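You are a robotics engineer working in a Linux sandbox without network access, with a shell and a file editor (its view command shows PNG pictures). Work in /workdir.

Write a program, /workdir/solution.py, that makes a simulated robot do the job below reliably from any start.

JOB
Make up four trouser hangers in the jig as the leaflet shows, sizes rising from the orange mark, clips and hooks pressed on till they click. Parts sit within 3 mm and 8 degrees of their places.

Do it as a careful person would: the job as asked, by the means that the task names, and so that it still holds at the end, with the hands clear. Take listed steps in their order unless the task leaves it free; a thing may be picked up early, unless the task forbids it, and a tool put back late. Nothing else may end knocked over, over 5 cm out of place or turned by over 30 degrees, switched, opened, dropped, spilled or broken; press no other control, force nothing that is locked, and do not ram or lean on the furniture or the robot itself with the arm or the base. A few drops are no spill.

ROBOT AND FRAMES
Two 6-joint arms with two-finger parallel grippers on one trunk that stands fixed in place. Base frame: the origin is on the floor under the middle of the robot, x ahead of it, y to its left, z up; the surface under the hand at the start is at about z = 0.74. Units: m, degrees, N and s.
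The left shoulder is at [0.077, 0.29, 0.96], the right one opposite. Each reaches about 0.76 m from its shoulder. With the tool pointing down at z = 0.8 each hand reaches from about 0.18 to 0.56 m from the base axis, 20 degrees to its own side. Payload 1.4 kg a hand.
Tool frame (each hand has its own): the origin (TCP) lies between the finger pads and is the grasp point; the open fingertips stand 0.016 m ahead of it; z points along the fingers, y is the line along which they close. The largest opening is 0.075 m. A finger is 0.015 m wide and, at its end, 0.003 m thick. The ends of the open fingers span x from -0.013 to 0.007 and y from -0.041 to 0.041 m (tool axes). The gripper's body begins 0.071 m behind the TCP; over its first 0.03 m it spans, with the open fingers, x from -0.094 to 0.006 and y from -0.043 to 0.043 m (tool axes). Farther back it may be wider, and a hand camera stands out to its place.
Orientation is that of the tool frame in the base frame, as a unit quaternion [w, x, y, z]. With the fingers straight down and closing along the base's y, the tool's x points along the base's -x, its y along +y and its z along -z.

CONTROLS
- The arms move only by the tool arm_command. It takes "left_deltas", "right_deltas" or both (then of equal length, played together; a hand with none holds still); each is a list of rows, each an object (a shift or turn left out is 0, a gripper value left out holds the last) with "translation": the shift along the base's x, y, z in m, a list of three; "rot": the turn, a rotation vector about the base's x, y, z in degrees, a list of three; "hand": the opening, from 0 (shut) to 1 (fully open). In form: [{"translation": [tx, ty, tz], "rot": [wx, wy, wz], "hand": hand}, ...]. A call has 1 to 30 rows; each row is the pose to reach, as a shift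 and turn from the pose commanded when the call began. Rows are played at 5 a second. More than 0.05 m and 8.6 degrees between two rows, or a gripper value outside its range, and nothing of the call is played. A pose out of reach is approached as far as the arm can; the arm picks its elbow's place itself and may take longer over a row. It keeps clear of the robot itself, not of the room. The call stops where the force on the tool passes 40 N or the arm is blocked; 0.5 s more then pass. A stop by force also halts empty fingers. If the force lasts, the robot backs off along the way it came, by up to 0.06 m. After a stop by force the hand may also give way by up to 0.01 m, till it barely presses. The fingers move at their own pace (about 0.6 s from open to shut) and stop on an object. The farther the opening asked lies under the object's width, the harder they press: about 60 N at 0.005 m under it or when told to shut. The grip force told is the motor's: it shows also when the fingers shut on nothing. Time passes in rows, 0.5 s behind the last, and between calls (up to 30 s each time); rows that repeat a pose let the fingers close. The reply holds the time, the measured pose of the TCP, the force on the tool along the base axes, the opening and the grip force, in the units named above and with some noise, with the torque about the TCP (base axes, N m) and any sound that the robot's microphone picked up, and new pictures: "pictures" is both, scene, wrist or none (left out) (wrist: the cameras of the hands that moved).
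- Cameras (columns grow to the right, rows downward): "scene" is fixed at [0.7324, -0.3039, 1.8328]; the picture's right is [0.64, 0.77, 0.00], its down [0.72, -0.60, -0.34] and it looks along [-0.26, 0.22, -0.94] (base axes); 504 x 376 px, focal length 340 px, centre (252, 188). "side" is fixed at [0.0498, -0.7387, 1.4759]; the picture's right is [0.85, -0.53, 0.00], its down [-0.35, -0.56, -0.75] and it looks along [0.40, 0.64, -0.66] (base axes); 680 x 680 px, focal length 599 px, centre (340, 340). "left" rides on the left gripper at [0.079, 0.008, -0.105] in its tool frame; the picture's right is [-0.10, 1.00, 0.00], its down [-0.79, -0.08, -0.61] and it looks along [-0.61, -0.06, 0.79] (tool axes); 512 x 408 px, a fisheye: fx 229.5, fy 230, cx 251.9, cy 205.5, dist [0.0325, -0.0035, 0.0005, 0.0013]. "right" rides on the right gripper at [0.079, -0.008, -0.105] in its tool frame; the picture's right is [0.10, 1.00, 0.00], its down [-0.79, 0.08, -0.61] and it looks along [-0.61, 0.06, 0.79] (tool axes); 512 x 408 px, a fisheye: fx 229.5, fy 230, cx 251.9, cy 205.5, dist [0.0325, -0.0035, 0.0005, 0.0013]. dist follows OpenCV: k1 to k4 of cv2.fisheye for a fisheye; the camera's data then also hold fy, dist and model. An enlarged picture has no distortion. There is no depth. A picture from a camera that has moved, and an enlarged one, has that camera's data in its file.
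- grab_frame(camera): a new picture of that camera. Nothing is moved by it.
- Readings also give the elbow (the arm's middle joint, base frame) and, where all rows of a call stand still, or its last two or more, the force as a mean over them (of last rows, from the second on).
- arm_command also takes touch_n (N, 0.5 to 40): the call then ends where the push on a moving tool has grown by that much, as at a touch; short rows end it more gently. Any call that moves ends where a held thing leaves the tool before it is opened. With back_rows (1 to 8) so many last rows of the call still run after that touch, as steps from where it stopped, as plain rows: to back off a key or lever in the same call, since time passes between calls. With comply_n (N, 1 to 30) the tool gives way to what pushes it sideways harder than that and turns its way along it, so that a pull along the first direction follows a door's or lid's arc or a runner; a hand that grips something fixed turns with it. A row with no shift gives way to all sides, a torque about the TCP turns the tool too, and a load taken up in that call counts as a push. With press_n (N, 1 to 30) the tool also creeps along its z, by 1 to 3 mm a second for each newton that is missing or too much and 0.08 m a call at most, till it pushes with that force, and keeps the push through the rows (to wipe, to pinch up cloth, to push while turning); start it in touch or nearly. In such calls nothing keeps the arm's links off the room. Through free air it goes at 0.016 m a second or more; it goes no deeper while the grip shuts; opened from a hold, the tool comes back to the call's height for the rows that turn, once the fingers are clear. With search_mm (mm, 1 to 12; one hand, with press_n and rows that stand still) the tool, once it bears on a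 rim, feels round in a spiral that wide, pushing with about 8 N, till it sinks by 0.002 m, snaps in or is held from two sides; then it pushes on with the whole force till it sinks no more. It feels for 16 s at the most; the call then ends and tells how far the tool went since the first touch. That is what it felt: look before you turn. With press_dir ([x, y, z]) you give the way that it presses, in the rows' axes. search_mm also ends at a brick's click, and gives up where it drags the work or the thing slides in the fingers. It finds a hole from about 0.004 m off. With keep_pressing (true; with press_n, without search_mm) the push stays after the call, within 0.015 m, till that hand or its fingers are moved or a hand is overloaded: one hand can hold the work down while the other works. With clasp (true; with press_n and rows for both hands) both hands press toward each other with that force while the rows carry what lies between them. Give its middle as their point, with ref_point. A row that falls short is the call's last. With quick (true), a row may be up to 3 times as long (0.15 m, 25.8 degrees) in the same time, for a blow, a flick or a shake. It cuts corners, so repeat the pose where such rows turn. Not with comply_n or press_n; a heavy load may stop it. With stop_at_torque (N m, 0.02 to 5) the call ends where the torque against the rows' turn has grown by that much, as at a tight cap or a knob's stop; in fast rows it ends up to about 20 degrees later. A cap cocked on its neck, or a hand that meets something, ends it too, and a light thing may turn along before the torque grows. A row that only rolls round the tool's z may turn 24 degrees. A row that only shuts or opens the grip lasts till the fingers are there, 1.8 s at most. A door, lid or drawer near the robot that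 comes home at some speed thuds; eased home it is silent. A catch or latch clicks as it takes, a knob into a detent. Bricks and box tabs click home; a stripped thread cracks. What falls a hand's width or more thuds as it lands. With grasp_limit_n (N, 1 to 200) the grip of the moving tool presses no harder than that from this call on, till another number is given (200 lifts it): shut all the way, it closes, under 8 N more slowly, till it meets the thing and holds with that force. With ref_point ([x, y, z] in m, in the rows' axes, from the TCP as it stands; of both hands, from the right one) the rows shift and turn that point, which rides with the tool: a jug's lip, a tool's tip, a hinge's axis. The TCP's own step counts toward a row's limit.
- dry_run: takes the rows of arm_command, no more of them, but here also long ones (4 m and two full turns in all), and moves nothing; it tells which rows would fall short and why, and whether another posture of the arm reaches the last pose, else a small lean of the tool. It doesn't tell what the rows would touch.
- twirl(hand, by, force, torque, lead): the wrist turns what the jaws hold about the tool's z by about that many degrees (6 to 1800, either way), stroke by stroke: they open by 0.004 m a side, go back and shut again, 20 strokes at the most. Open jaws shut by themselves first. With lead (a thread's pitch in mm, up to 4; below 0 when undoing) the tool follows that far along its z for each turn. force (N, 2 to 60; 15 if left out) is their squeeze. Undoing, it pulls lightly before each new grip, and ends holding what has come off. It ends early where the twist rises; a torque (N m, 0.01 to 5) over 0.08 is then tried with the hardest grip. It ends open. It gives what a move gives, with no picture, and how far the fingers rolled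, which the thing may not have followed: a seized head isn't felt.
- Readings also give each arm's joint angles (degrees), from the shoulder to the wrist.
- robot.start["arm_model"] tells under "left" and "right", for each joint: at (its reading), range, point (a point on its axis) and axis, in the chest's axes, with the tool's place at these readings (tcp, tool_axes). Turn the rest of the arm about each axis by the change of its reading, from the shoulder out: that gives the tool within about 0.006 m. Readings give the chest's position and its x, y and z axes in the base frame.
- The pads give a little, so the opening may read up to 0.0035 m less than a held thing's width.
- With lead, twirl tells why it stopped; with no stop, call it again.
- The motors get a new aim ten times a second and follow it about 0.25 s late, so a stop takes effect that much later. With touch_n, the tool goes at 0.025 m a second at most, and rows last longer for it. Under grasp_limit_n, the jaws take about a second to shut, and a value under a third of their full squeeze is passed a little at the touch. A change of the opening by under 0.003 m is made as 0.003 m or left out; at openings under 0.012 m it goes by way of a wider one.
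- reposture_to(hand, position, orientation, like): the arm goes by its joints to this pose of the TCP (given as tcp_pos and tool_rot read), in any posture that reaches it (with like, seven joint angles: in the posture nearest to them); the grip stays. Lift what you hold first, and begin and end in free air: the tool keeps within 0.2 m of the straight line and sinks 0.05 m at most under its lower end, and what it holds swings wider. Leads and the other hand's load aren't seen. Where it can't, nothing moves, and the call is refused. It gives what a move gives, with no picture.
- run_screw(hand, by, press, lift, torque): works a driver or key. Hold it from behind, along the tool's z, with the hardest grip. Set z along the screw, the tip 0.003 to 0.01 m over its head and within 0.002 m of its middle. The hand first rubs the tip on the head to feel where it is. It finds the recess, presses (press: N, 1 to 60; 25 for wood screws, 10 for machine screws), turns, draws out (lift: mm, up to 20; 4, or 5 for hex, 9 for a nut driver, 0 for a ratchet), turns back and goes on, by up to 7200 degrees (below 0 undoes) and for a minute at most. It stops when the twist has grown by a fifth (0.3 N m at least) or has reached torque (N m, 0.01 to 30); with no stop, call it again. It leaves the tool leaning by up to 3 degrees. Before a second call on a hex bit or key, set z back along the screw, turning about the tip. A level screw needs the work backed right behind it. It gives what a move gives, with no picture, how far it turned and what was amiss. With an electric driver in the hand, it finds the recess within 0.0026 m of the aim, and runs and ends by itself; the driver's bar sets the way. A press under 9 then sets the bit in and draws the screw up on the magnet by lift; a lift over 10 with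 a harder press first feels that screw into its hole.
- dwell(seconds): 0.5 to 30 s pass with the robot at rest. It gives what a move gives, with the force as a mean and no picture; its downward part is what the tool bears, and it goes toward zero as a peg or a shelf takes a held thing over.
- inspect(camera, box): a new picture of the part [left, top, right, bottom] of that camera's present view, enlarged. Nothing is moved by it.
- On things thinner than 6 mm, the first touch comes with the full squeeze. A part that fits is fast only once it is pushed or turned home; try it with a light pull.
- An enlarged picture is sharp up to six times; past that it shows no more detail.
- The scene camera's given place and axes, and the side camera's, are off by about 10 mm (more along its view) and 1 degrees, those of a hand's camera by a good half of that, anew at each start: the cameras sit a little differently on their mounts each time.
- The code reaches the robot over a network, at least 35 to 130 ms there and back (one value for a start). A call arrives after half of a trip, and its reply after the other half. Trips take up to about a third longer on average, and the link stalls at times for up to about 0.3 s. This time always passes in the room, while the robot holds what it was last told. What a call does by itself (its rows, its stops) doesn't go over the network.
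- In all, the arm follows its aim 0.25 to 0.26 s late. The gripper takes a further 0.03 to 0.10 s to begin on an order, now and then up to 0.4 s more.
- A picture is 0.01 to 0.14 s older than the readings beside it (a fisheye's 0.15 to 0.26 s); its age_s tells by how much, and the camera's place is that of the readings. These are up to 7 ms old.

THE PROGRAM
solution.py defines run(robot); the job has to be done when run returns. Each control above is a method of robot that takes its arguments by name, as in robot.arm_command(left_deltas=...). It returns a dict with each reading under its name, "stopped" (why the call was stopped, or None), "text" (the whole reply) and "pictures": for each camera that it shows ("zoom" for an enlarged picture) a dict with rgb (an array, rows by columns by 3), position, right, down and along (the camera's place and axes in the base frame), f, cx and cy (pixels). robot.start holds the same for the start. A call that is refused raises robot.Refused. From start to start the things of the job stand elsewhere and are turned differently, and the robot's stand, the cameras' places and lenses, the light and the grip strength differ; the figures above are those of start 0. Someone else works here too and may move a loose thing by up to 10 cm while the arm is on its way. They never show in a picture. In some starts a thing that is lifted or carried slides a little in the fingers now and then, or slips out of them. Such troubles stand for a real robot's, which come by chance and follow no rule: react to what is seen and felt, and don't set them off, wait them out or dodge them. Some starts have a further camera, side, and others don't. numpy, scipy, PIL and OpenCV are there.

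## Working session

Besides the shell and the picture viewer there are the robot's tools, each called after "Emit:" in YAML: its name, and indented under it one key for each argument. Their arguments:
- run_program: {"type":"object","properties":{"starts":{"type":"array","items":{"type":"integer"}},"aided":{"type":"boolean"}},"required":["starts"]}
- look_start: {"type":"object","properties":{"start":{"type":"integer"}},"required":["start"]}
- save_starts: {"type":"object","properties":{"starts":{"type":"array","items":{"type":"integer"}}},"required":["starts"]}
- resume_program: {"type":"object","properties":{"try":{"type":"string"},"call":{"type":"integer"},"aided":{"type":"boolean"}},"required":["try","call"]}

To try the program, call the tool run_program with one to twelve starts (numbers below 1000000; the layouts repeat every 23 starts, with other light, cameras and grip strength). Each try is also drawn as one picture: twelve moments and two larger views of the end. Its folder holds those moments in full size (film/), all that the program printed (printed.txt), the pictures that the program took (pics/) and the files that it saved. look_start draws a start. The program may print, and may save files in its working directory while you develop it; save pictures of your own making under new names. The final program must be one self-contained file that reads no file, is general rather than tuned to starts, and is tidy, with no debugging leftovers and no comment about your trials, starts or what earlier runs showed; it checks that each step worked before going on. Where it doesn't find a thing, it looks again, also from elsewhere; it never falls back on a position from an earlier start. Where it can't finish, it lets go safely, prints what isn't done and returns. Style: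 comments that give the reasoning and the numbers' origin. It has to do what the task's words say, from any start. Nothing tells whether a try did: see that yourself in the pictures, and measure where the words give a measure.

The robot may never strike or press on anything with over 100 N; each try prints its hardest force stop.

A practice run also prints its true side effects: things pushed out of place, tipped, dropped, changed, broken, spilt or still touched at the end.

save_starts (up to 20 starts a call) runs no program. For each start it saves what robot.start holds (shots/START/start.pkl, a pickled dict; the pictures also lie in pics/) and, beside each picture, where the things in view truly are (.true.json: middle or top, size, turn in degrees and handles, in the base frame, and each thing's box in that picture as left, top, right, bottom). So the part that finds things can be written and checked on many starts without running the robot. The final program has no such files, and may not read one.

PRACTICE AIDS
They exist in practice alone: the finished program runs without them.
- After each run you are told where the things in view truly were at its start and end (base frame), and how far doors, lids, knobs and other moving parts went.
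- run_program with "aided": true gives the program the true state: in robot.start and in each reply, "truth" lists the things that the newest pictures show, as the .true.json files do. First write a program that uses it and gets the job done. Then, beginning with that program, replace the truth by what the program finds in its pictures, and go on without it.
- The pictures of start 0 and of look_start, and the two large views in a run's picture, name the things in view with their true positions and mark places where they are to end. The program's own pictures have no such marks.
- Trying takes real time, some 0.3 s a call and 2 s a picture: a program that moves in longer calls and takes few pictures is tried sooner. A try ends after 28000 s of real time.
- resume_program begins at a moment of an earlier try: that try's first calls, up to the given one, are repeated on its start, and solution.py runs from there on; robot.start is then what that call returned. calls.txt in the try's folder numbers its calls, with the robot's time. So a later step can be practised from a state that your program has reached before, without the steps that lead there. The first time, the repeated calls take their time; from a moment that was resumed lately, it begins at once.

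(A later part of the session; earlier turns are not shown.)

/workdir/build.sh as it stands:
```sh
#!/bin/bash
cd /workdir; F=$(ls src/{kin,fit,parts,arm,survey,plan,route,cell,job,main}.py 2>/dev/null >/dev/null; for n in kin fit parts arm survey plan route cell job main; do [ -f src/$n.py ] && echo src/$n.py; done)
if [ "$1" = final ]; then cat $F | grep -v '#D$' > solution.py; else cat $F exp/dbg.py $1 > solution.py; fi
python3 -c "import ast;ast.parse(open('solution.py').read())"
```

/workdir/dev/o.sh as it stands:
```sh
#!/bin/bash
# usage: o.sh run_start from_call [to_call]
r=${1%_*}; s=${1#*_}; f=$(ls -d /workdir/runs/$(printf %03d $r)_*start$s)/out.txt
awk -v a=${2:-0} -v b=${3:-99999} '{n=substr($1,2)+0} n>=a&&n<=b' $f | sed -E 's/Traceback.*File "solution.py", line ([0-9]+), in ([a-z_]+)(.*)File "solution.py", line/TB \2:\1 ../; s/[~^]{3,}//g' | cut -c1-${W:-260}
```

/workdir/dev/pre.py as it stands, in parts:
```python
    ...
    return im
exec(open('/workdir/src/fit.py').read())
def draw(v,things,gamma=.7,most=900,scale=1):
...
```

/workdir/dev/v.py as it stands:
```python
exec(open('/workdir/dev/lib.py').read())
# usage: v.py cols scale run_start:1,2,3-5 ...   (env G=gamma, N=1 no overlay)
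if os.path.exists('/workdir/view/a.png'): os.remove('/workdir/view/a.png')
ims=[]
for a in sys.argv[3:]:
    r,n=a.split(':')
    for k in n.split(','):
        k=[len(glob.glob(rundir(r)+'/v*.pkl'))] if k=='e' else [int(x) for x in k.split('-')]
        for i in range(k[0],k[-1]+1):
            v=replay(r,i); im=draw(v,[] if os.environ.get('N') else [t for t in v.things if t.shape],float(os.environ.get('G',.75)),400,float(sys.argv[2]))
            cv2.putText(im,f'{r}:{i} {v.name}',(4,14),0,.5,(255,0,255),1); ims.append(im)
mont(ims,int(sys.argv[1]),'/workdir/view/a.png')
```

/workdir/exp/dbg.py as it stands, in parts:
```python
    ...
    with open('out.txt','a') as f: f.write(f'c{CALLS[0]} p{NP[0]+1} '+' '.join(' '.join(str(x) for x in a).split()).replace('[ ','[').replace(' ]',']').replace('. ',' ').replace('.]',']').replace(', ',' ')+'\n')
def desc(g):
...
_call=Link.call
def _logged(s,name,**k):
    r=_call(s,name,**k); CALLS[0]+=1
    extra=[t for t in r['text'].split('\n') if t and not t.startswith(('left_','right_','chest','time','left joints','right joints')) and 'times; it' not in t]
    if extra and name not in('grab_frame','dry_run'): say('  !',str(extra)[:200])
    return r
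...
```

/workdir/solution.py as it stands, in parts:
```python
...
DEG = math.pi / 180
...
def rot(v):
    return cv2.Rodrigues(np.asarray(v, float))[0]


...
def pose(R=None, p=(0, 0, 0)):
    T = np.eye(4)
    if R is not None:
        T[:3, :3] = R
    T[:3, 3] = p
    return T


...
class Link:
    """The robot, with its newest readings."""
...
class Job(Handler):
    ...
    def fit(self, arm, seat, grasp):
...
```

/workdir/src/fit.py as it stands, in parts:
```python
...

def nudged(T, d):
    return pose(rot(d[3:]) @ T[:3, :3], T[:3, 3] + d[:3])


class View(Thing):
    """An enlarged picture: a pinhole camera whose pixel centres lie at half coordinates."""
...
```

```bash
cd /workdir && grep -c "def desc" exp/dbg.py; python3 - <<'E'
s=open('exp/dbg.py').read()
if 'def desc' not in s:
    s=s.replace("_call=Link.call\n","""def desc(g):
    h=f"{g.arm.side[0].upper()} hold{np.round(g.hold.centre*1000)} w{g.hold.width*1000:.0f}"
    if g.T is None: return h
    T=g.T; return h+' y%d l%d t%d'%(math.atan2(-T[0,1],T[1,1])/DEG,math.atan2(-T[2,0],-T[2,2])/DEG,math.asin(T[2,1])/DEG)
_call=Link.call
""")
    open('exp/dbg.py','w').write(s)
E
cat > dev/names.py <<'E'
# undefined and unused global names in solution.py
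import symtable,builtins,ast,re
src=open('/workdir/solution.py').read(); top=symtable.symtable(src,'s','exec')
defined={s.get_name() for s in top.get_symbols() if s.is_assigned() or s.is_imported() or s.is_namespace()}
used=set()
def walk(t):
    for s in t.get_symbols():
        if s.is_global() and s.is_referenced():
            used.add(s.get_name())
            if s.get_name() not in defined and not hasattr(builtins,s.get_name()): print('UNDEFINED',s.get_name(),'in',t.get_name())
    for c in t.get_children(): walk(c)
walk(top)
print('unused:',sorted(defined-used-{'run'}))
tree=ast.parse(src)
loads={n.attr for n in ast.walk(tree) if isinstance(n,ast.Attribute) and isinstance(n.ctx,ast.Load)}
print('unused attrs:',sorted({n.attr for n in ast.walk(tree) if isinstance(n,ast.Attribute) and isinstance(n.ctx,ast.Store)}-loads),
      [f.name for c in ast.walk(tree) if isinstance(c,ast.ClassDef) for f in c.body if isinstance(f,ast.FunctionDef) and f.name not in loads and f.name[0]!='_'])
names=[n.name for n in tree.body if isinstance(n,(ast.FunctionDef,ast.ClassDef))]
print('twice:',{n for n in names if names.count(n)>1})
E
./build.sh && python3 dev/names.py; ls runs | tail -5
```

```text
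0
unused: ['LOOP_R', 'LOOP_Z']
unused attrs: ['owner', 'prior'] ['ray']
twice: {'run', 'nudged'}
019_start7
020_start11
020_start12
020_start14
020_start8
```

```bash
cd /workdir && python3 - <<'E'
s=open('src/fit.py').read()
a='''def nudged(T, d):
    return pose(rot(d[3:]) @ T[:3, :3], T[:3, 3] + d[:3])


'''
assert a in s
open('src/fit.py','w').write(s.replace(a,''))
E
./build.sh && python3 dev/names.py
```

```text
unused: ['LOOP_R', 'LOOP_Z']
unused attrs: ['owner', 'prior'] ['ray']
twice: {'run'}
```

Emit:
run_program:
  starts: [11,8]

```text
start 11: the program ran to its end; ended at 1553 s after 1096 calls; force stops 0; side effects: none; picture: runs/021_start11/film.png
truly, at the start (base frame, m): hanger bar middle [0.285, 0.305, 0.768], turned -90.0 degrees; yellow size marker middle [0.437, -0.391, 0.757], turned 5.0 degrees; hanger bar middle [0.337, 0.305, 0.768], turned -90.0 degrees; green size marker middle [0.576, -0.042, 0.757], turned -105.0 degrees; hanger bar middle [0.389, 0.305, 0.768], turned -90.0 degrees; blue size marker middle [0.341, -0.282, 0.757], turned 177.0 degrees; hanger bar middle [0.441, 0.305, 0.768], turned -90.0 degrees; red size marker middle [0.529, -0.217, 0.757], turned -122.0 degrees; trouser clip middle [0.28, -0.045, 0.758], turned -144.0 degrees; trouser clip middle [0.272, -0.149, 0.758], turned 88.0 degrees; swivel hook middle [0.575, 0.269, 0.751], turned -148.0 degrees; trouser clip middle [0.262, -0.289, 0.758], turned -179.0 degrees; trouser clip middle [0.415, -0.161, 0.758], turned -165.0 degrees; swivel hook middle [0.229, 0.288, 0.749], turned 133.0 degrees; trouser clip middle [0.404, -0.273, 0.758], turned 121.0 degrees; trouser clip middle [0.527, -0.382, 0.758], turned 106.0 degrees
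truly, at the end (base frame, m): hanger bar middle [0.339, 0.014, 0.808], turned -90.0 degrees; yellow size marker middle [0.34, 0.014, 0.818], turned 5.0 degrees; hanger bar middle [0.4, 0.015, 0.808], turned -90.0 degrees; green size marker middle [0.4, 0.015, 0.818], turned -107.0 degrees; hanger bar middle [0.459, 0.015, 0.808], turned -90.0 degrees; blue size marker middle [0.459, 0.015, 0.818], turned -82.0 degrees; hanger bar middle [0.52, 0.015, 0.808], turned -90.0 degrees; red size marker middle [0.52, 0.015, 0.818], turned -76.0 degrees; trouser clip middle [0.52, -0.06, 0.795], turned -90.0 degrees; trouser clip middle [0.339, -0.061, 0.795], turned -90.0 degrees; swivel hook middle [0.4, 0.015, 0.862], turned -89.0 degrees; trouser clip middle [0.339, 0.089, 0.795], turned -90.0 degrees; trouser clip middle [0.459, -0.06, 0.795], turned -90.0 degrees; swivel hook middle [0.459, 0.015, 0.862], turned -91.0 degrees; trouser clip middle [0.52, 0.09, 0.795], turned 90.0 degrees; trouser clip middle [0.459, 0.09, 0.795], turned 90.0 degrees
Four hangers are made up.

start 8: the program ran to its end; ended at 1133 s after 808 calls; force stops 0; side effects: th hook2 is still touched; picture: runs/021_start8/film.png
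truly, at the start (base frame, m): hanger bar middle [0.335, 0.355, 0.768], turned -90.0 degrees; yellow size marker middle [0.27, -0.334, 0.75], turned -78.0 degrees; hanger bar middle [0.3, 0.346, 0.768], turned 91.0 degrees; green size marker middle [0.539, -0.375, 0.753], turned -131.0 degrees; hanger bar middle [0.439, 0.355, 0.768], turned -90.0 degrees; blue size marker middle [0.502, -0.153, 0.757], turned -179.0 degrees; hanger bar middle [0.525, 0.376, 0.768], turned -95.0 degrees; red size marker middle [0.609, -0.315, 0.757], turned -158.0 degrees; trouser clip middle [0.325, 0.165, 0.758], turned 60.0 degrees; trouser clip middle [0.501, -0.092, 0.758], turned 130.0 degrees; swivel hook middle [0.638, 0.35, 0.75], turned -106.0 degrees; trouser clip middle [0.445, -0.245, 0.758], turned 5.0 degrees; trouser clip middle [0.288, -0.035, 0.757], turned -94.0 degrees; swivel hook middle [0.61, 0.266, 0.755], turned 0.0 degrees; trouser clip middle [0.522, -0.296, 0.758], turned -82.0 degrees; trouser clip middle [0.611, -0.148, 0.758], turned 178.0 degrees
truly, at the end (base frame, m): hanger bar middle [0.389, 0.065, 0.808], turned -90.0 degrees; yellow size marker middle [0.389, 0.065, 0.818], turned -111.0 degrees; hanger bar middle [0.51, 0.066, 0.808], turned 90.0 degrees; green size marker middle [0.45, 0.065, 0.818], turned -23.0 degrees; hanger bar middle [0.45, 0.065, 0.808], turned -90.0 degrees; blue size marker middle [0.51, 0.066, 0.818], turned 107.0 degrees; hanger bar middle [0.57, 0.065, 0.808], turned -90.0 degrees; red size marker middle [0.57, 0.065, 0.818], turned -168.0 degrees; trouser clip middle [0.45, 0.14, 0.795], turned -90.0 degrees; trouser clip middle [0.51, -0.009, 0.795], turned 90.0 degrees; swivel hook middle [0.638, 0.35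, 0.75], turned -106.0 degrees; trouser clip middle [0.57, -0.01, 0.795], turned 90.0 degrees; trouser clip middle [0.389, 0.14, 0.795], turned -90.0 degrees; swivel hook middle [0.61, 0.266, 0.755], turned 0.0 degrees; trouser clip middle [0.57, 0.14, 0.795], turned -90.0 degrees; trouser clip middle [0.389, -0.01, 0.795], turned 90.0 degrees
Stopped, as the hook 4 could not be fitted. Not done: hook 4, hook 3, hook 2, hook 1.
The right hand is not clear: there is no free spot to lay a part on.
```

View /workdir/runs/021_start11/film.png

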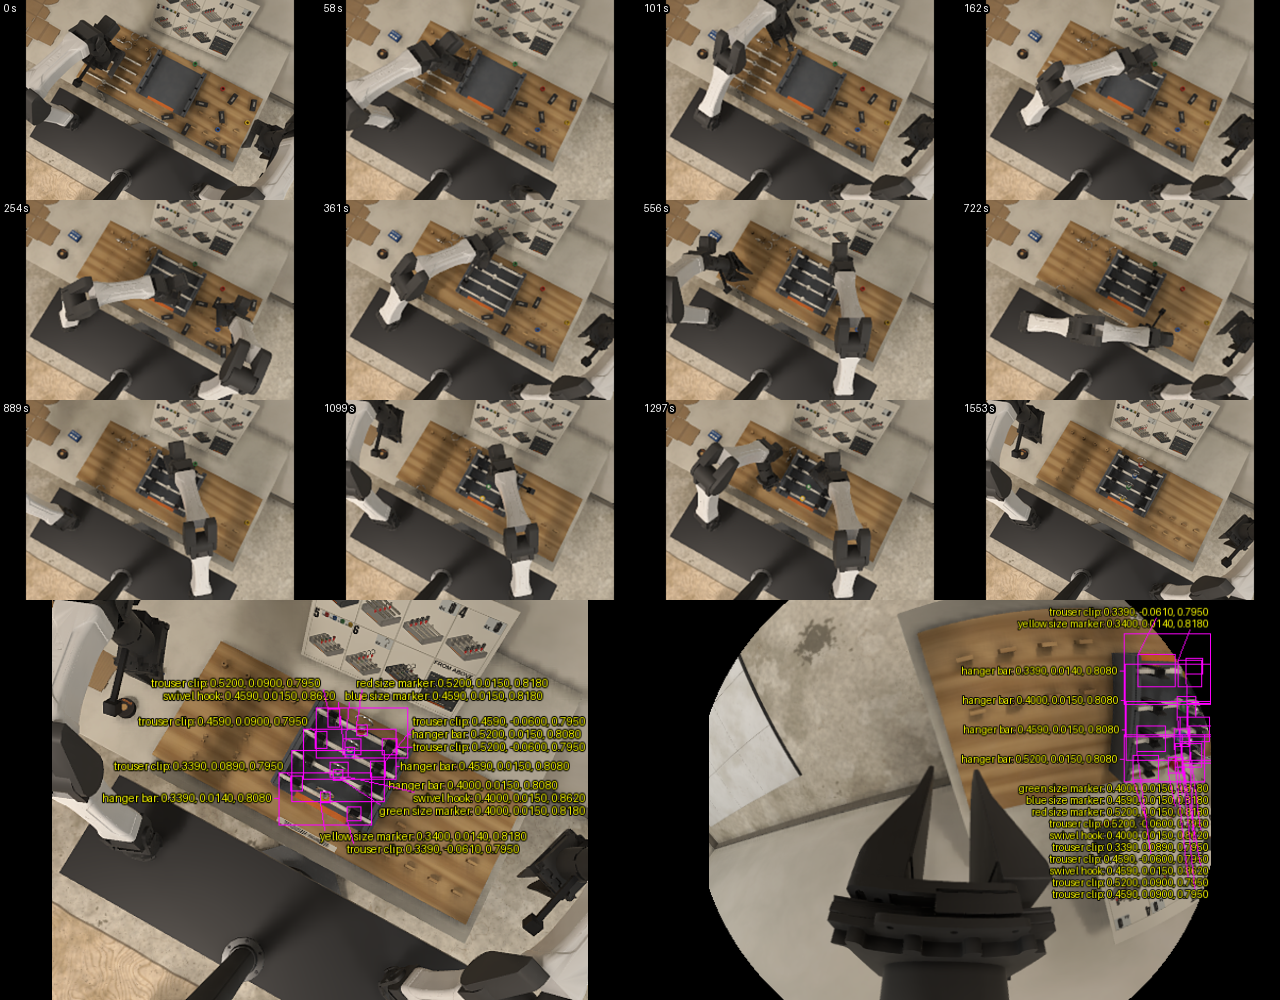

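```bash
cd /workdir && cp -r src src_ctx4a; grep -E "===|TROUBLE|seated|END|!" runs/021_start11/out.txt | cut -c1-150 | awk '{printf "%s | ", $0} /seated/{print ""}'
```

```text
c57 p15 === bar 4 | c76 p21 seated True 0.4 0.5 0 | 
c76 p21 === bar 3 | c95 p27 seated True 0.7 0.3 0 | 
c95 p27 === bar 2 | c115 p33 seated True 1.2 0.4 0 | 
c115 p33 === bar 1 | c134 p39 seated True 1.6 0.4 0 | 
c134 p39 === left clip 4 | c136 p40 TROUBLE a clip is not where it was take_up<advance<fill | c144 p42 TROUBLE a clip is not where it was take_up<advance<fill | c185 p52 seated True 2.2 0.6 0 | 
c193 p52 ! ['heard: snap'] | c195 p52 === left clip 3 | c228 p61 seated True 1.7 0.2 0 | 
c237 p61 ! ['heard: snap'] | c239 p61 === left clip 2 | c271 p70 seated True 1.2 0.2 0 | 
c284 p70 ! ['heard: snap'] | c286 p70 === left clip 1 | c316 p79 seated True 1.4 0.3 0 | 
c326 p79 ! ['heard: snap'] | c328 p79 === right clip 4 | c358 p88 seated True 2.3 0.4 0 | 
c367 p88 ! ['heard: snap'] | c369 p88 === right clip 3 | c411 p97 seated True 2.8 0.5 0 | 
c423 p97 ! ['heard: snap'] | c425 p97 === right clip 2 | c455 p106 seated True 1.6 0.7 0 | 
c465 p106 ! ['heard: snap'] | c467 p106 === right clip 1 | c503 p115 seated True 0.5 0.1 0 | 
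c514 p115 ! ['heard: snap'] | c516 p115 === red marker | c539 p122 seated True 1.0 0.4 0 | 
c539 p122 === blue marker | c543 p124 TROUBLE a blue marker is not where it was pick<take_up<advance<fill | c654 p131 TROUBLE a blue marker does not go in thread<fit<advance<fill | c678 p136 seated True 1.3 0.4 0 | 
c678 p136 === green marker | c730 p143 seated True 1.0 0.3 0 | 
c730 p143 === yellow marker | c755 p150 seated True 1.9 0.4 0 | 
c755 p150 === hook 4 | c819 p158 ! ['heard: snap'] | c823 p159 seated True 1.3 1.2 1 | 
c823 p159 === hook 3 | c865 p167 ! ['stops so far: 1' 'stopped in row 1 (right hand): the arm was blocked (hand on something outside); the commanded pose is now the measured | c866 p167 ! ['stops so far: 1'] | c867 p167 ! ['stops so far: 1'] | c868 p168 seated True 0.9 4.1 0 | 
c868 p168 TROUBLE the hook 3 has not clicked fit<advance<fill | c869 p168 ! ['stops so far: 1'] | c870 p168 ! ['stops so far: 1'] | c871 p168 ! ['stops so far: 1'] | c872 p168 ! ['stops so far: 1'] | c874 p169 ! ['stops so far: 1'] | c876 p170 ! ['stops so far: 1'] | c877 p170 ! ['stops so far: 1'] | c878 p170 ! ['stops so far: 1'] | c879 p170 ! ['stops so far: 1'] | c880 p170 ! ['stops so far: 1'] | c882 p171 ! ['stops so far: 1'] | c886 p174 ! ['stops so far: 1'] | c887 p174 ! ['stops so far: 1'] | c888 p174 ! ['stops so far: 1'] | c889 p174 ! ['stops so far: 1'] | c890 p174 ! ['stops so far: 1'] | c891 p174 ! ['stops so far: 1'] | c892 p174 ! ['stops so far: 1'] | c893 p174 ! ['stops so far: 1'] | c894 p174 ! ['stops so far: 1'] | c895 p174 ! ['stops so far: 1'] | c896 p174 ! ['stops so far: 1'] | c897 p174 ! ['stops so far: 1'] | c898 p174 ! ['stops so far: 1'] | c899 p174 ! ['stops so far: 1'] | c900 p174 ! ['stops so far: 1'] | c901 p174 ! ['heard: snap' 'stops so far: 1'] | c902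 p174 ! ['heard: pop' 'stops so far: 1'] | c903 p174 ! ['stops so far: 1'] | c904 p174 ! ['stops so far: 1'] | c905 p175 seated True 0.5 0.9 1 | 
c905 p175 === hook 2 | c906 p175 ! ['stops so far: 1'] | c907 p175 ! ['stops so far: 1'] | c909 p176 ! ['stops so far: 1'] | c911 p177 ! ['stops so far: 1'] | c912 p177 ! ['stops so far: 1'] | c913 p177 ! ['stops so far: 1'] | c914 p177 ! ['stops so far: 1'] | c915 p177 ! ['stops so far: 1'] | c917 p178 ! ['stops so far: 1'] | c918 p178 ! ['stops so far: 1'] | c919 p178 ! ['stops so far: 1'] | c920 p178 ! ['stops so far: 1'] | c921 p178 ! ['stops so far: 1'] | c923 p179 ! ['stops so far: 1'] | c925 p180 ! ['stops so far: 1'] | c926 p180 ! ['stops so far: 1'] | c927 p180 ! ['stops so far: 1'] | c929 p181 ! ['stops so far: 1'] | c930 p181 ! ['stops so far: 1'] | c931 p181 ! ['stops so far: 1'] | c933 p182 ! ['stops so far: 1'] | c934 p182 ! ['stops so far: 1'] | c935 p182 ! ['stops so far: 1'] | c936 p182 ! ['stops so far: 1'] | c937 p182 ! ['stops so far: 1'] | c939 p183 ! ['stops so far: 1'] | c940 p183 ! ['stops so far: 1'] | c941 p183 ! ['stops so far: 1'] | c945 p186 ! ['stops so far: 1'] | c946 p186 ! ['stops so far: 1'] | c947 p186 ! ['stops so far: 1'] | c948 p186 ! ['stops so far: 1'] | c949 p186 ! ['stops so far: 1'] | c950 p186 ! ['stops so far: 1'] | c951 p186 ! ['stops so far: 1'] | c952 p186 ! ['stops so far: 1'] | c953 p186 ! ['stops so far: 1'] | c954 p186 ! ['stops so far: 1'] | c955 p186 ! ['stops so far: 1'] | c956 p186 ! ['stops so far: 1'] | c957 p186 ! ['stops so far: 1'] | c958 p186 ! ['stops so far: 1'] | c959 p186 ! ['stops so far: 1'] | c960 p186 ! ['stops so far: 1'] | c961 p186 ! ['stops so far: 1'] | c962 p186 ! ['stops so far: 1'] | c963 p186 ! ['stops so far: 1'] | c964 p186 ! ['stops so far: 1'] |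 c965 p186 ! ['stops so far: 1'] | c966 p186 ! ['stops so far: 1'] | c967 p186 ! ['stops so far: 1'] | c968 p186 ! ['stops so far: 1'] | c969 p186 ! ['stops so far: 1'] | c970 p186 ! ['stops so far: 1'] | c971 p186 ! ['stops so far: 1'] | c972 p186 ! ['stops so far: 1'] | c973 p186 ! ['stops so far: 1'] | c974 p186 ! ['stops so far: 1'] | c975 p186 ! ['stops so far: 1'] | c976 p186 ! ['stops so far: 1'] | c977 p186 ! ['heard: snap' 'stops so far: 1'] | c978 p186 ! ['heard: pop' 'stops so far: 1'] | c979 p186 ! ['stops so far: 1'] | c980 p186 ! ['stops so far: 1'] | c981 p187 seated True 1.6 1.2 1 | 
c981 p187 === hook 1 | c982 p187 ! ['stops so far: 1'] | c983 p187 ! ['stops so far: 1'] | c985 p188 ! ['stops so far: 1'] | c987 p189 ! ['stops so far: 1'] | c988 p189 ! ['stops so far: 1'] | c989 p189 ! ['stops so far: 1'] | c990 p189 ! ['stops so far: 1'] | c992 p190 ! ['stops so far: 1'] | c993 p190 ! ['stops so far: 1'] | c994 p190 ! ['stops so far: 1'] | c996 p191 ! ['stops so far: 1'] | c997 p191 ! ['stops so far: 1'] | c998 p191 ! ['stops so far: 1'] | c999 p191 ! ['stops so far: 1'] | c1000 p191 ! ['stops so far: 1'] | c1002 p192 ! ['stops so far: 1'] | c1003 p192 ! ['stops so far: 1'] | c1004 p192 ! ['stops so far: 1'] | c1008 p195 ! ['stops so far: 1'] | c1009 p195 ! ['stops so far: 1'] | c1010 p195 ! ['stops so far: 1'] | c1011 p195 ! ['stops so far: 1'] | c1012 p195 ! ['stops so far: 1'] | c1013 p195 ! ['stops so far: 1'] | c1014 p195 ! ['stops so far: 1'] | c1015 p195 ! ['stops so far: 1'] | c1016 p195 ! ['stops so far: 1'] | c1017 p195 ! ['stops so far: 1'] | c1018 p195 ! ['stops so far: 1'] | c1019 p195 ! ['stops so far: 1'] | c1020 p195 ! ['stops so far: 1'] | c1021 p195 ! ['stops so far: 1'] | c1022 p195 ! ['stops so far: 1'] | c1023 p195 ! ['stops so far: 1']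 | c1024 p195 ! ['stops so far: 1'] | c1025 p195 ! ['stops so far: 1'] | c1026 p195 ! ['stops so far: 1'] | c1027 p195 ! ['stops so far: 1'] | c1028 p195 ! ['stops so far: 1'] | c1029 p195 ! ['stops so far: 1'] | c1030 p195 ! ['stops so far: 1'] | c1031 p195 ! ['stops so far: 1'] | c1032 p195 ! ['stops so far: 1'] | c1033 p195 ! ['stops so far: 1'] | c1034 p195 ! ['stops so far: 1'] | c1035 p195 ! ['stops so far: 1'] | c1036 p195 ! ['stops so far: 1'] | c1037 p195 ! ['stops so far: 1'] | c1038 p195 ! ['stops so far: 1'] | c1039 p195 ! ['stops so far: 1'] | c1040 p195 ! ['stops so far: 1'] | c1041 p195 ! ['stops so far: 1'] | c1042 p195 ! ['stops so far: 1'] | c1043 p195 ! ['stops so far: 1'] | c1044 p195 ! ['stops so far: 1'] | c1045 p195 ! ['stops so far: 1'] | c1046 p195 ! ['stops so far: 1'] | c1047 p195 ! ['stops so far: 1'] | c1048 p195 ! ['stops so far: 1'] | c1049 p195 ! ['stops so far: 1'] | c1050 p195 ! ['stops so far: 1'] | c1051 p195 ! ['stops so far: 1'] | c1052 p195 ! ['stops so far: 1'] | c1053 p195 ! ['stops so far: 1'] | c1054 p195 ! ['stops so far: 1'] | c1055 p195 ! ['stops so far: 1'] | c1056 p195 ! ['stops so far: 1'] | c1057 p195 ! ['stops so far: 1'] | c1058 p195 ! ['stops so far: 1'] | c1059 p195 ! ['stops so far: 1'] | c1060 p195 ! ['stops so far: 1'] | c1061 p195 ! ['stops so far: 1'] | c1062 p195 ! ['stops so far: 1'] | c1063 p195 ! ['stops so far: 1'] | c1064 p195 ! ['stops so far: 1'] | c1065 p195 ! ['stops so far: 1'] | c1066 p195 ! ['stops so far: 1'] | c1067 p195 ! ['stops so far: 1'] | c1068 p195 ! ['stops so far: 1'] | c1069 p195 ! ['stops so far: 1'] | c1070 p195 ! ['stops so far: 1'] | c1071 p195 ! ['stops so far: 1'] | c1072 p195 ! ['stops so far: 1'] | c1073 p195 ! ['stops so far: 1'] | c1074 p195 ! ['stops so far: 1'] | c1075 p195 !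 ['stops so far: 1'] | c1076 p195 ! ['stops so far: 1'] | c1077 p195 ! ['stops so far: 1'] | c1078 p195 ! ['stops so far: 1'] | c1079 p195 ! ['stops so far: 1'] | c1080 p195 ! ['stops so far: 1'] | c1081 p195 ! ['stops so far: 1'] | c1082 p195 ! ['stops so far: 1'] | c1083 p195 ! ['stops so far: 1'] | c1084 p195 ! ['stops so far: 1'] | c1085 p195 ! ['stops so far: 1'] | c1086 p195 ! ['stops so far: 1'] | c1087 p195 ! ['stops so far: 1'] | c1088 p195 ! ['stops so far: 1'] | c1089 p195 ! ['stops so far: 1'] | c1090 p195 ! ['heard: snap' 'stops so far: 1'] | c1091 p195 ! ['heard: pop' 'stops so far: 1'] | c1092 p195 ! ['stops so far: 1'] | c1093 p195 ! ['stops so far: 1'] | c1094 p196 seated True 1.9 0.6 1 | 
c1095 p196 ! ['stops so far: 1'] | c1096 p197 END real 1680 s cpu 124 s | 
```

```bash
cd /workdir && sed -i "s/and 'times; it' not in t\]/and 'times; it' not in t and 'stops so far' not in t]/" exp/dbg.py && sed -i "s/awk -v a/grep -v \"! .'stops so far\" \$f | awk -v a/; s/n>=a&&n<=b' \$f/n>=a\&\&n<=b'/" dev/o.sh && W=170 dev/o.sh 21_11 755 905
```

```text
c755 p149 after yellow marker [76 76] [-1.5 -0.2 1.1] [0.2 -0.3 -1.2]
c755 p150 seated True 1.9 0.4 0
c755 p150 === hook 4
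c757 p150 examine hook [66 66] [-0.2 -1.3 -1] at [73.6 316.9 5.3] [1 0 -0.1]
c757 p151 route pass 7.4 L hold[0 -18 65] w4 y-67 l10 t0
c759 p151 pre hook [60 61] [1.1 0.6 0.1] [-1 0.3 -0.5]
c762 p152 closed 0.0038 0.004 [-0.5 -0.4 -0.2 0.1 -0.2 -0.1] [-0.2 0.0 0.8]
c764 p152 held hook [56 59] [-3.2 -1.4 0] [-1.3 1.2 7.1]
c764 p153 step pass 3.7 R hold[0 0 22] w15
c768 p153 offer hook [60 53] [-0.3 1.7 2.8] [-0.1 1 -1.6]
c770 p154 closed 0.0134 0.015 [0.4 -0.3 -0.3 0 0.3 -0] [-0.4 -1.5 -0.4]
c773 p154 held hook [60 60] [-0.2 0.1 -0.3] [-1.6 -0.5 0.9]
c773 p155 step fit 1.0 R hold[0 0 22] w15 y150 l-31 t0
c777 p155 jig right 0.57 [-0.2 -0.8 -1.1 -0.1 -0.1 -0] 1
c778 p156 held hook [76 59] [0.3 -0.4 0.1] [0.3 -0.3 -0]
c779 p157 target bar [82 82] [0.4 -0 -0] [0 0.1 -0]
c787 p158 hop [0 0 0] [0.7 -0.1 -0.1] -0.6 [-0.2 0.9 3.4]
c796 p158 hop [-0.8 0.1 -0] [-1 -0 -0.1] 0.0 [-1.9 -1.7 4.3]
c805 p158 hop [0.2 1.4 0] [0.3 1.8 -0] -0.3 [-0.3 0.9 4.0]
c813 p158 hop [0 -1.5 -0] [1.4 -1.2 -0.1] -7.4 [-0.3 -1.7 0.3]
c814 p158 down [0.4 -1.6 1.8 -0.2 -0.2 0.1] [0.0 0.4 0.5]
c815 p158 press 4 [-0.2 0.5 -1.3] [-1.2 -0.9 2.6]
c816 p158 press 8 [-2.1 1.4 -3.2] [0.8 0.2 8.0]
c817 p158 press 12 [-3.6 2.2 -4.4] [0.2 -0.9 8.1]
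c818 p158 press 16 [-4.1 2.5 -5.7] [2.0 1.0 13.2]
c819 p158 ! ['heard: snap']
c819 p158 press 20 [-3.5 2.1 -7.4] [2.4 2.6 15.3]
c823 p158 after hook [57 58] [0.8 0.1 1] [-0.6 -0.8 0.6]
c823 p159 seated True 1.3 1.2 1
c823 p159 === hook 3
c826 p159 examine hook [68 67] [-2.6 1.8 1] at [-210.7 268.9 -0.3] [1 0 0.1]
c826 p160 route pass 5.2 L hold[0 0 73] w44 y92 l4 t-4
c828 p160 pre hook [75 76] [2.6 -1.6 -0.8] [-0.2 0.5 1]
c830 p161 closed 0.0419 0.044 [1.2 0.8 0.1 -0.1 -0.5 0.2] [0.2 1.7 9.4]
c832 p161 held hook [64 64] [-1.4 -0.5 -0.1] [0.5 1.2 -3.4]
c832 p162 step pass 3.4 R hold[0 0 22] w15
c835 p162 offer hook [70 55] [-1.8 0.6 1.3] [1.4 0.2 0.5]
c837 p163 closed 0.0134 0.015 [0.5 0 -1.1 0.1 0.5 0.1] [0.1 -1.6 0.5]
c840 p163 held hook [66 58] [0.1 0.5 0] [-1.5 0.6 -1.5]
c840 p164 step fit 0.9 R hold[0 0 22] w15 y151 l-31 t0
c844 p164 jig right 0.59 [0.4 -0.6 -0.8 0.1 0 -0] 1
c845 p165 held hook [75 63] [0.1 0.1 0.2] [-0.3 0.2 0.7]
c846 p166 target bar [82 83] [0.5 0.4 0.1] [0 0.3 0.1]
c850 p167 hop [0 0 0] [-0 0.5 0] -8.3 [0.4 -1.4 0.7]
c851 p167 down [0.8 0.1 2.3 -0.2 0 0] [-0.4 0.8 -0.5]
c852 p167 press 4 [-1 -0.3 -2] [0.3 -0.7 1.8]
c853 p167 press 8 [-3.4 1.1 -3.8] [0.7 -1.2 5.3]
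c854 p167 press 12 [-3.8 1.2 -5.3] [0.9 -1.0 7.1]
c855 p167 press 16 [-4.9 1.5 -6.5] [0.8 -1.0 12.5]
c856 p167 press 20 [-5.3 1.4 -7.5] [0.4 0.4 15.1]
c857 p167 press 24 [-5.6 1.8 -8.7] [1.6 0.7 18.0]
c858 p167 press 28 [-7.2 1.1 -10.6] [1.8 0.9 19.5]
c859 p167 press 32 [-7.3 0.6 -12.1] [1.4 0.7 23.6]
c860 p167 press 36 [-8.4 1.4 -13.8] [3.0 1.5 25.0]
c861 p167 press 40 [-9.5 2.1 -16.6] [5.3 2.9 25.9]
c862 p167 press 44 [-10.3 2.1 -19] [6.3 0.9 29.1]
c863 p167 press 48 [-10.9 2.5 -20] [6.0 1.7 30.0]
c864 p167 press 52 [-11.1 2.5 -21.3] [6.6 3.0 33.3]
c868 p167 after hook [74 73] [-0.8 -0.5 0.2] [-0.4 0.3 4.1]
c868 p168 seated True 0.9 4.1 0
c868 p168 TROUBLE the hook 3 has not clicked fit<advance<fill
c873 p168 examine hook [68] [2.7 1 0] at [32 0.5 102.2] [-0 0 1]
c873 p169 route fit 0.1 R hold[0 0 22] w15 y75 l25 t0
c875 p169 pre hook [61 62] [-1.3 -1.4 -0.1] [-0.5 -0.2 -0.4]
c879 p170 closed 0.0134 0.015 [-0.3 0.8 -0.1 0.2 0.6 -0.2] [0.4 0.1 -0.2]
c881 p170 held hook [65 64] [0.1 1.3 1.6] [-1.1 0.2 -0.4]
c881 p171 step fit 0.0 R hold[0 0 22] w15 y70 l25 t0
c883 p171 jig right 0.36 [0.2 -1.3 -0.4 -0 0 -0] 1
c884 p172 held hook [65 65] [0 0.1 0] [-0.1 0.2 0]
c885 p173 target bar [84 84] [-0.6 1.1 0.2] [-0 -0.1 0.1]
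c893 p174 hop [0 0 0] [0.8 -0.1 0] -9.3 [0.2 0.1 -0.5]
c894 p174 down [0.3 -0.4 0.7 0.2 -0.2 -0.2] [-0.1 0.5 -1.1]
c895 p174 press 4 [-1.6 0 -0.9] [0.4 0.1 2.6]
c896 p174 press 8 [-1.7 -1 -1.8] [2.5 0.8 4.1]
c897 p174 press 12 [-2.8 -2.2 -3.3] [0.1 0.1 6.5]
c898 p174 press 16 [-3.8 -2 -4] [2.8 1.3 12.5]
c899 p174 press 20 [-4.9 -2.1 -5.3] [1.9 0.9 11.8]
c900 p174 press 24 [-5.3 -2.2 -6] [1.4 2.4 13.8]
c901 p174 ! ['heard: snap' 'stops so far: 1']
c901 p174 press 28 [-6.1 -4.4 -8.9] [3.5 2.7 16.0]
c902 p174 ! ['heard: pop' 'stops so far: 1']
c905 p174 after hook [70 70] [0.1 -0.2 0.4] [0.3 -0.6 -0.6]
c905 p175 seated True 0.5 0.9 1
c905 p175 === hook 2
```

```bash
cd /workdir && W=170 dev/o.sh 21_11 539 730
```

```text
c539 p121 after red marker [83 82] [-0.1 -0.1 1] [0.3 -0.2 -1.7]
c539 p122 seated True 1.0 0.4 0
c539 p122 === blue marker
c541 p122 examine blue marker [79 78] [-2.8 -1.3 1.9] at [-91.7 -298.4 10.2] [0 0.1 1]
c541 p123 route fit 0.1 R hold[0 0 9] w22 y-90 l14 t2
c543 p123 pre blue marker [29 29] [0 0 0] [0 0 0]
c543 p124 TROUBLE a blue marker is not where it was pick<take_up<advance<fill
c547 p124 candidate blue marker 0.73
c549 p124 examine blue marker [75 74] [0.7 -0 1.5] at [-91.1 -298.2 9.7] [0 -0 1]
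c551 p125 examine blue marker [63 65] [-0.3 -0.2 0.6] at [-91.5 -298.4 10.3] [0 0 1]
c551 p126 route fit 0.0 R hold[0 0 9] w22 y-45 l20 t1
c553 p126 pre blue marker [39 39] [1.1 0.7 -0.9] [-1.7 0.5 0.1]
c556 p127 closed 0.0211 0.022 [-1.8 -0.6 -0.3 -0.5 0.1 0.1] [-0.3 -0.4 4.3]
c558 p127 held blue marker [23 23] [0 0 0] [0 -0 -0]
c558 p128 step fit 0.0 R hold[0 0 9] w22 y44 l20 t0
c560 p128 jig right 0.4 [0.6 -1.2 0.4 -0.1 -0.1 -0.2] 2
c561 p129 held blue marker [29 29] [0 0 0] [-0 0 0]
c562 p130 target bar [91 92] [0.6 0.4 0.3] [0 -0.2 -0]
c566 p131 hop [0 0 0] [0.4 0.1 -0.1] -1.8 [-2.9 -2.8 9.3]
c575 p131 hop [-1 -0.5 0] [-1.6 -0.6 -0.1] -1.7 [-2.5 -1.6 11.2]
c582 p131 hop [-0.5 1.3 -0] [-0.2 1.5 -0.1] -1.7 [-0.9 -0.7 12.8]
c591 p131 hop [0.5 -1.4 0] [-0.4 -1.6 0.2] -1.9 [0.3 -1.4 9.4]
c597 p131 hop [1.4 -0.9 0] [0.9 -1 -0.3] -1.8 [-1.0 -0.2 12.4]
c603 p131 hop [1.6 1 0] [1.9 0.7 0.2] -1.7 [-0.9 -0.5 11.2]
c612 p131 hop [-1.5 0.9 0] [-2.2 -0.3 -0.1] -1.8 [-1.2 -0.5 11.8]
c621 p131 hop [-1.5 1.3 0] [-1.4 1.7 0] -1.7 [-0.6 -0.8 11.9]
c630 p131 hop [1 1.9 0] [0.5 1.6 -0.1] -1.9 [-0.1 -0.7 13.5]
c638 p131 hop [2.1 -1.1 0] [1.6 -1.2 0.2] -2.0 [-3.0 -1.5 8.8]
c644 p131 hop [-1.1 -2.4 0] [-2.1 -2.4 0.1] -1.9 [-1.7 -1.9 11.3]
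c653 p131 hop [-0.6 -0 -0] [-0.3 0.6 0] -1.6 [-0.8 -2.3 9.6]
c654 p131 TROUBLE a blue marker does not go in thread<fit<advance<fill
c655 p131 held blue marker [29 29] [0 0 0] [0 -0 0]
c656 p132 step fit 0.0 R hold[0 0 9] w22 y44 l20 t0
c658 p132 jig right 0.37 [-0.8 0.2 -0.4 -0.1 -0 0] 1
c659 p133 held blue marker [28 28] [0 0 0] [-0 -0 0]
c660 p134 target bar [91 92] [1 0.5 0.5] [0 -0.4 -0.1]
c665 p135 hop [0 0 0] [1.1 0.8 0.1] -2.0 [-0.9 -0.6 9.7]
c674 p135 hop [-0.5 -0.4 -0] [0.1 -0.3 -0] -6.2 [-1.0 -0.5 0.7]
c675 p135 down [-0.4 -0.3 3.3 -0.1 -0.2 -0.1] [0.3 0.4 -0.4]
c678 p135 after blue marker [67 66] [-0 0.4 1.3] [0.2 -0.3 0.3]
c678 p136 seated True 1.3 0.4 0
c678 p136 === green marker
c680 p136 examine green marker [59 59] [4.8 -0.6 1.2] at [150.8 -57.5 9.5] [0 0 1]
c680 p137 route fit 0.2 R hold[0 0 9] w22 y29 l25 t0
c682 p137 pre green marker [50 50] [-2.2 -0.3 -1.4] [-0.3 0.5 0]
c684 p138 closed 0.0211 0.022 [1.6 0.7 0.1 0.6 -0.3 -0.2] [1.4 1.1 1.3]
c686 p138 held green marker [27 36] [3 2 -5.3] [-4.5 5.3 0]
c686 p139 step fit 0.1 R hold[0 0 9] w22 y30 l31 t1
c688 p139 jig right 0.47 [0.4 -0.6 0.1 0 0 -0.1] 0
c689 p140 held green marker [43 43] [-0 -0 0] [0.2 0.4 0]
c690 p141 target bar [90 91] [-0.6 0.3 -0] [0 -0.4 -0]
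c694 p142 hop [0 0 0] [-0.2 0.5 -0.1] -5.3 [1.0 0.3 3.2]
c695 p142 down [5.3 2.6 9.9 0.7 -1.5 -0.3] [-3.1 -3.5 14.5]
c701 p142 hop [0.6 -0.8 -0] [0.8 -0.7 0.2] -5.0 [-0.5 -1.2 4.3]
c702 p142 down [2.6 -0.1 9.5 0.4 -0.7 0] [-6.0 -5.9 21.0]
c711 p142 hop [-1.3 -0.8 0] [-2.5 -1.3 0] -5.0 [-0.8 -2.3 4.7]
c712 p142 down [4 0.7 9.9 0.6 -1.3 -0] [-3.7 -4.9 15.1]
c719 p142 hop [-0.7 -1 0] [-0.8 -1.2 -0.1] -4.6 [-0.1 -0.8 3.1]
c720 p142 down [5.9 2.5 9.8 0.8 -2 -0.2] [-2.9 -2.7 13.9]
c726 p142 hop [1.1 1.3 0] [1.6 2.2 -0] -4.7 [-0.2 -1.5 4.0]
c727 p142 down [1.5 2.1 0.7 0.1 -0.4 0.2] [0.4 0.2 0.1]
c730 p142 after green marker [73 74] [-0.5 -0 0.8] [0.1 -0.2 -0.9]
c730 p143 seated True 1.0 0.3 0
c730 p143 === yellow marker
```

```bash
cd /workdir && python3 dev/v.py 4 0.75 21_11:123,126,127,129,137-140 && W=200 dev/o.sh 21_8 680 | head -60; grep -E "TROUBLE" runs/021_start8/out.txt | head -5 | cut -c1-150
```

```text
c687 p142 hop [0 0 0] [0 -0.9 -0.4] -0.7 [-0.3 -1.0 4.2]
c694 p142 hop [0.1 0.7 -0] [0.6 0.4 0.2] -0.6 [-2.2 -1.5 5.4]
c703 p142 hop [-1 0.5 0] [-1.2 0.8 0.1] -0.6 [-1.7 -2.2 3.9]
c709 p142 hop [1.7 -0.3 -0] [3 0.3 0.1] 0.1 [-0.9 -1.3 3.5]
c718 p142 hop [-1.4 -1.2 0] [-2.1 -1.7 -0.1] -0.8 [-1.4 -1.7 4.4]
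c727 p142 hop [0.3 1.8 0] [-0.2 1.9 -0.1] -0.4 [-0.6 -0.6 5.0]
c734 p142 hop [1.4 -1 -0] [1.6 -0.3 -0.2] -8.1 [0.1 0.8 0.6]
c735 p142 down [1.1 -1.5 2.7 -0.1 -0.2 0.2] [0.5 0.4 0.4]
c738 p142 after yellow marker [52 55] [-0.4 0.1 -1] [-0.1 3.2 0.6]
c738 p143 seated True 1.1 3.2 0
c738 p143 === hook 4
c740 p143 examine hook [66 67] [-2.8 -2.3 0.5] at [-103.3 319.8 6.8] [1 -0 0]
c740 p144 route pass 5.8 L hold[0 1 93] w4 y115 l25 t0
c742 p144 pre hook [60 60] [-0 2 0.7] [-1 0.3 0.3]
c745 p145 closed 0.0046 0.004 [-1.1 -0.1 -0.7 0.1 -0.3 0.3] [0.5 0.0 0.2]
c747 p145 held hook [55 58] [-1.1 3.3 1.1] [-0.4 1.3 -1.8]
c747 p146 step pass 3.7 R hold[0 0 22] w15
c751 p146 offer hook [63 63] [0.1 2.7 -0.4] [-1 0.5 0.1]
c754 p147 closed 0.0134 0.015 [0.2 0.4 -0.5 -0 0.2 -0] [0.2 -0.4 -0.2]
c757 p147 held hook [67 66] [0 -0.7 0.9] [0.6 -1.2 1.5]
c757 p148 step None inf None
c757 p148 TROUBLE a held part can neither be fitted nor laid down advance<fill
c758 p148 held hook [65 65] [0 -0.1 -0] [0.5 -0.3 1.5]
c760 p149 step None inf None
c760 p149 TROUBLE a held part can neither be fitted nor laid down advance<fill
c761 p149 held hook [67 66] [-0.2 -0.2 -0.1] [0.4 -0.2 1.1]
c763 p150 step None inf None
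c763 p150 TROUBLE a held part can neither be fitted nor laid down advance<fill
c764 p150 held hook [67 67] [-0.1 -0.2 -0] [0.2 0 0.7]
c766 p151 step None inf None
c766 p151 TROUBLE a held part can neither be fitted nor laid down advance<fill
c767 p151 held hook [68 68] [0.1 -0 0] [-0.1 0.2 -0.2]
c768 p152 step None inf None
c768 p152 TROUBLE a held part can neither be fitted nor laid down advance<fill
c769 p152 held hook [68 68] [-0 0 0] [-0.1 -0 -0.3]
c770 p153 step None inf None
c770 p153 TROUBLE a held part can neither be fitted nor laid down advance<fill
c771 p153 held hook [69 68] [0 0 0] [-0.1 0.1 -0.3]
c772 p154 step None inf None
c772 p154 TROUBLE a held part can neither be fitted nor laid down advance<fill
c773 p154 held hook [69 69] [-0 -0.1 -0.1] [0.2 -0.1 0.4]
c774 p155 step None inf None
c774 p155 TROUBLE a held part can neither be fitted nor laid down advance<fill
c775 p155 held hook [68 68] [0 0.1 0] [-0.1 0.1 -0.2]
c776 p156 step None inf None
c776 p156 TROUBLE a held part can neither be fitted nor laid down advance<fill
c777 p156 held hook [69 69] [0 -0 -0] [0.2 -0 0.4]
c778 p157 step None inf None
c778 p157 TROUBLE a held part can neither be fitted nor laid down advance<fill
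c779 p157 held hook [68 68] [-0 -0 0] [-0.1 0 -0.2]
c780 p158 step None inf None
c780 p158 TROUBLE a held part can neither be fitted nor laid down advance<fill
c781 p158 held hook [68 69] [-0 -0 -0] [-0.1 0 -0.2]
c782 p159 step None inf None
c782 p159 TROUBLE a held part can neither be fitted nor laid down advance<fill
c783 p159 held hook [70 69] [0 0 -0] [0.2 0 0.3]
c784 p160 step None inf None
c784 p160 TROUBLE a held part can neither be fitted nor laid down advance<fill
c785 p160 held hook [68 68] [-0 -0 0] [-0.1 -0 -0.3]
c786 p161 step None inf None
c651 p131 TROUBLE a green marker does not go in thread<fit<advance<fill
c757 p148 TROUBLE a held part can neither be fitted nor laid down advance<fill
c760 p149 TROUBLE a held part can neither be fitted nor laid down advance<fill
c763 p150 TROUBLE a held part can neither be fitted nor laid down advance<fill
c766 p151 TROUBLE a held part can neither be fitted nor laid down advance<fill
```

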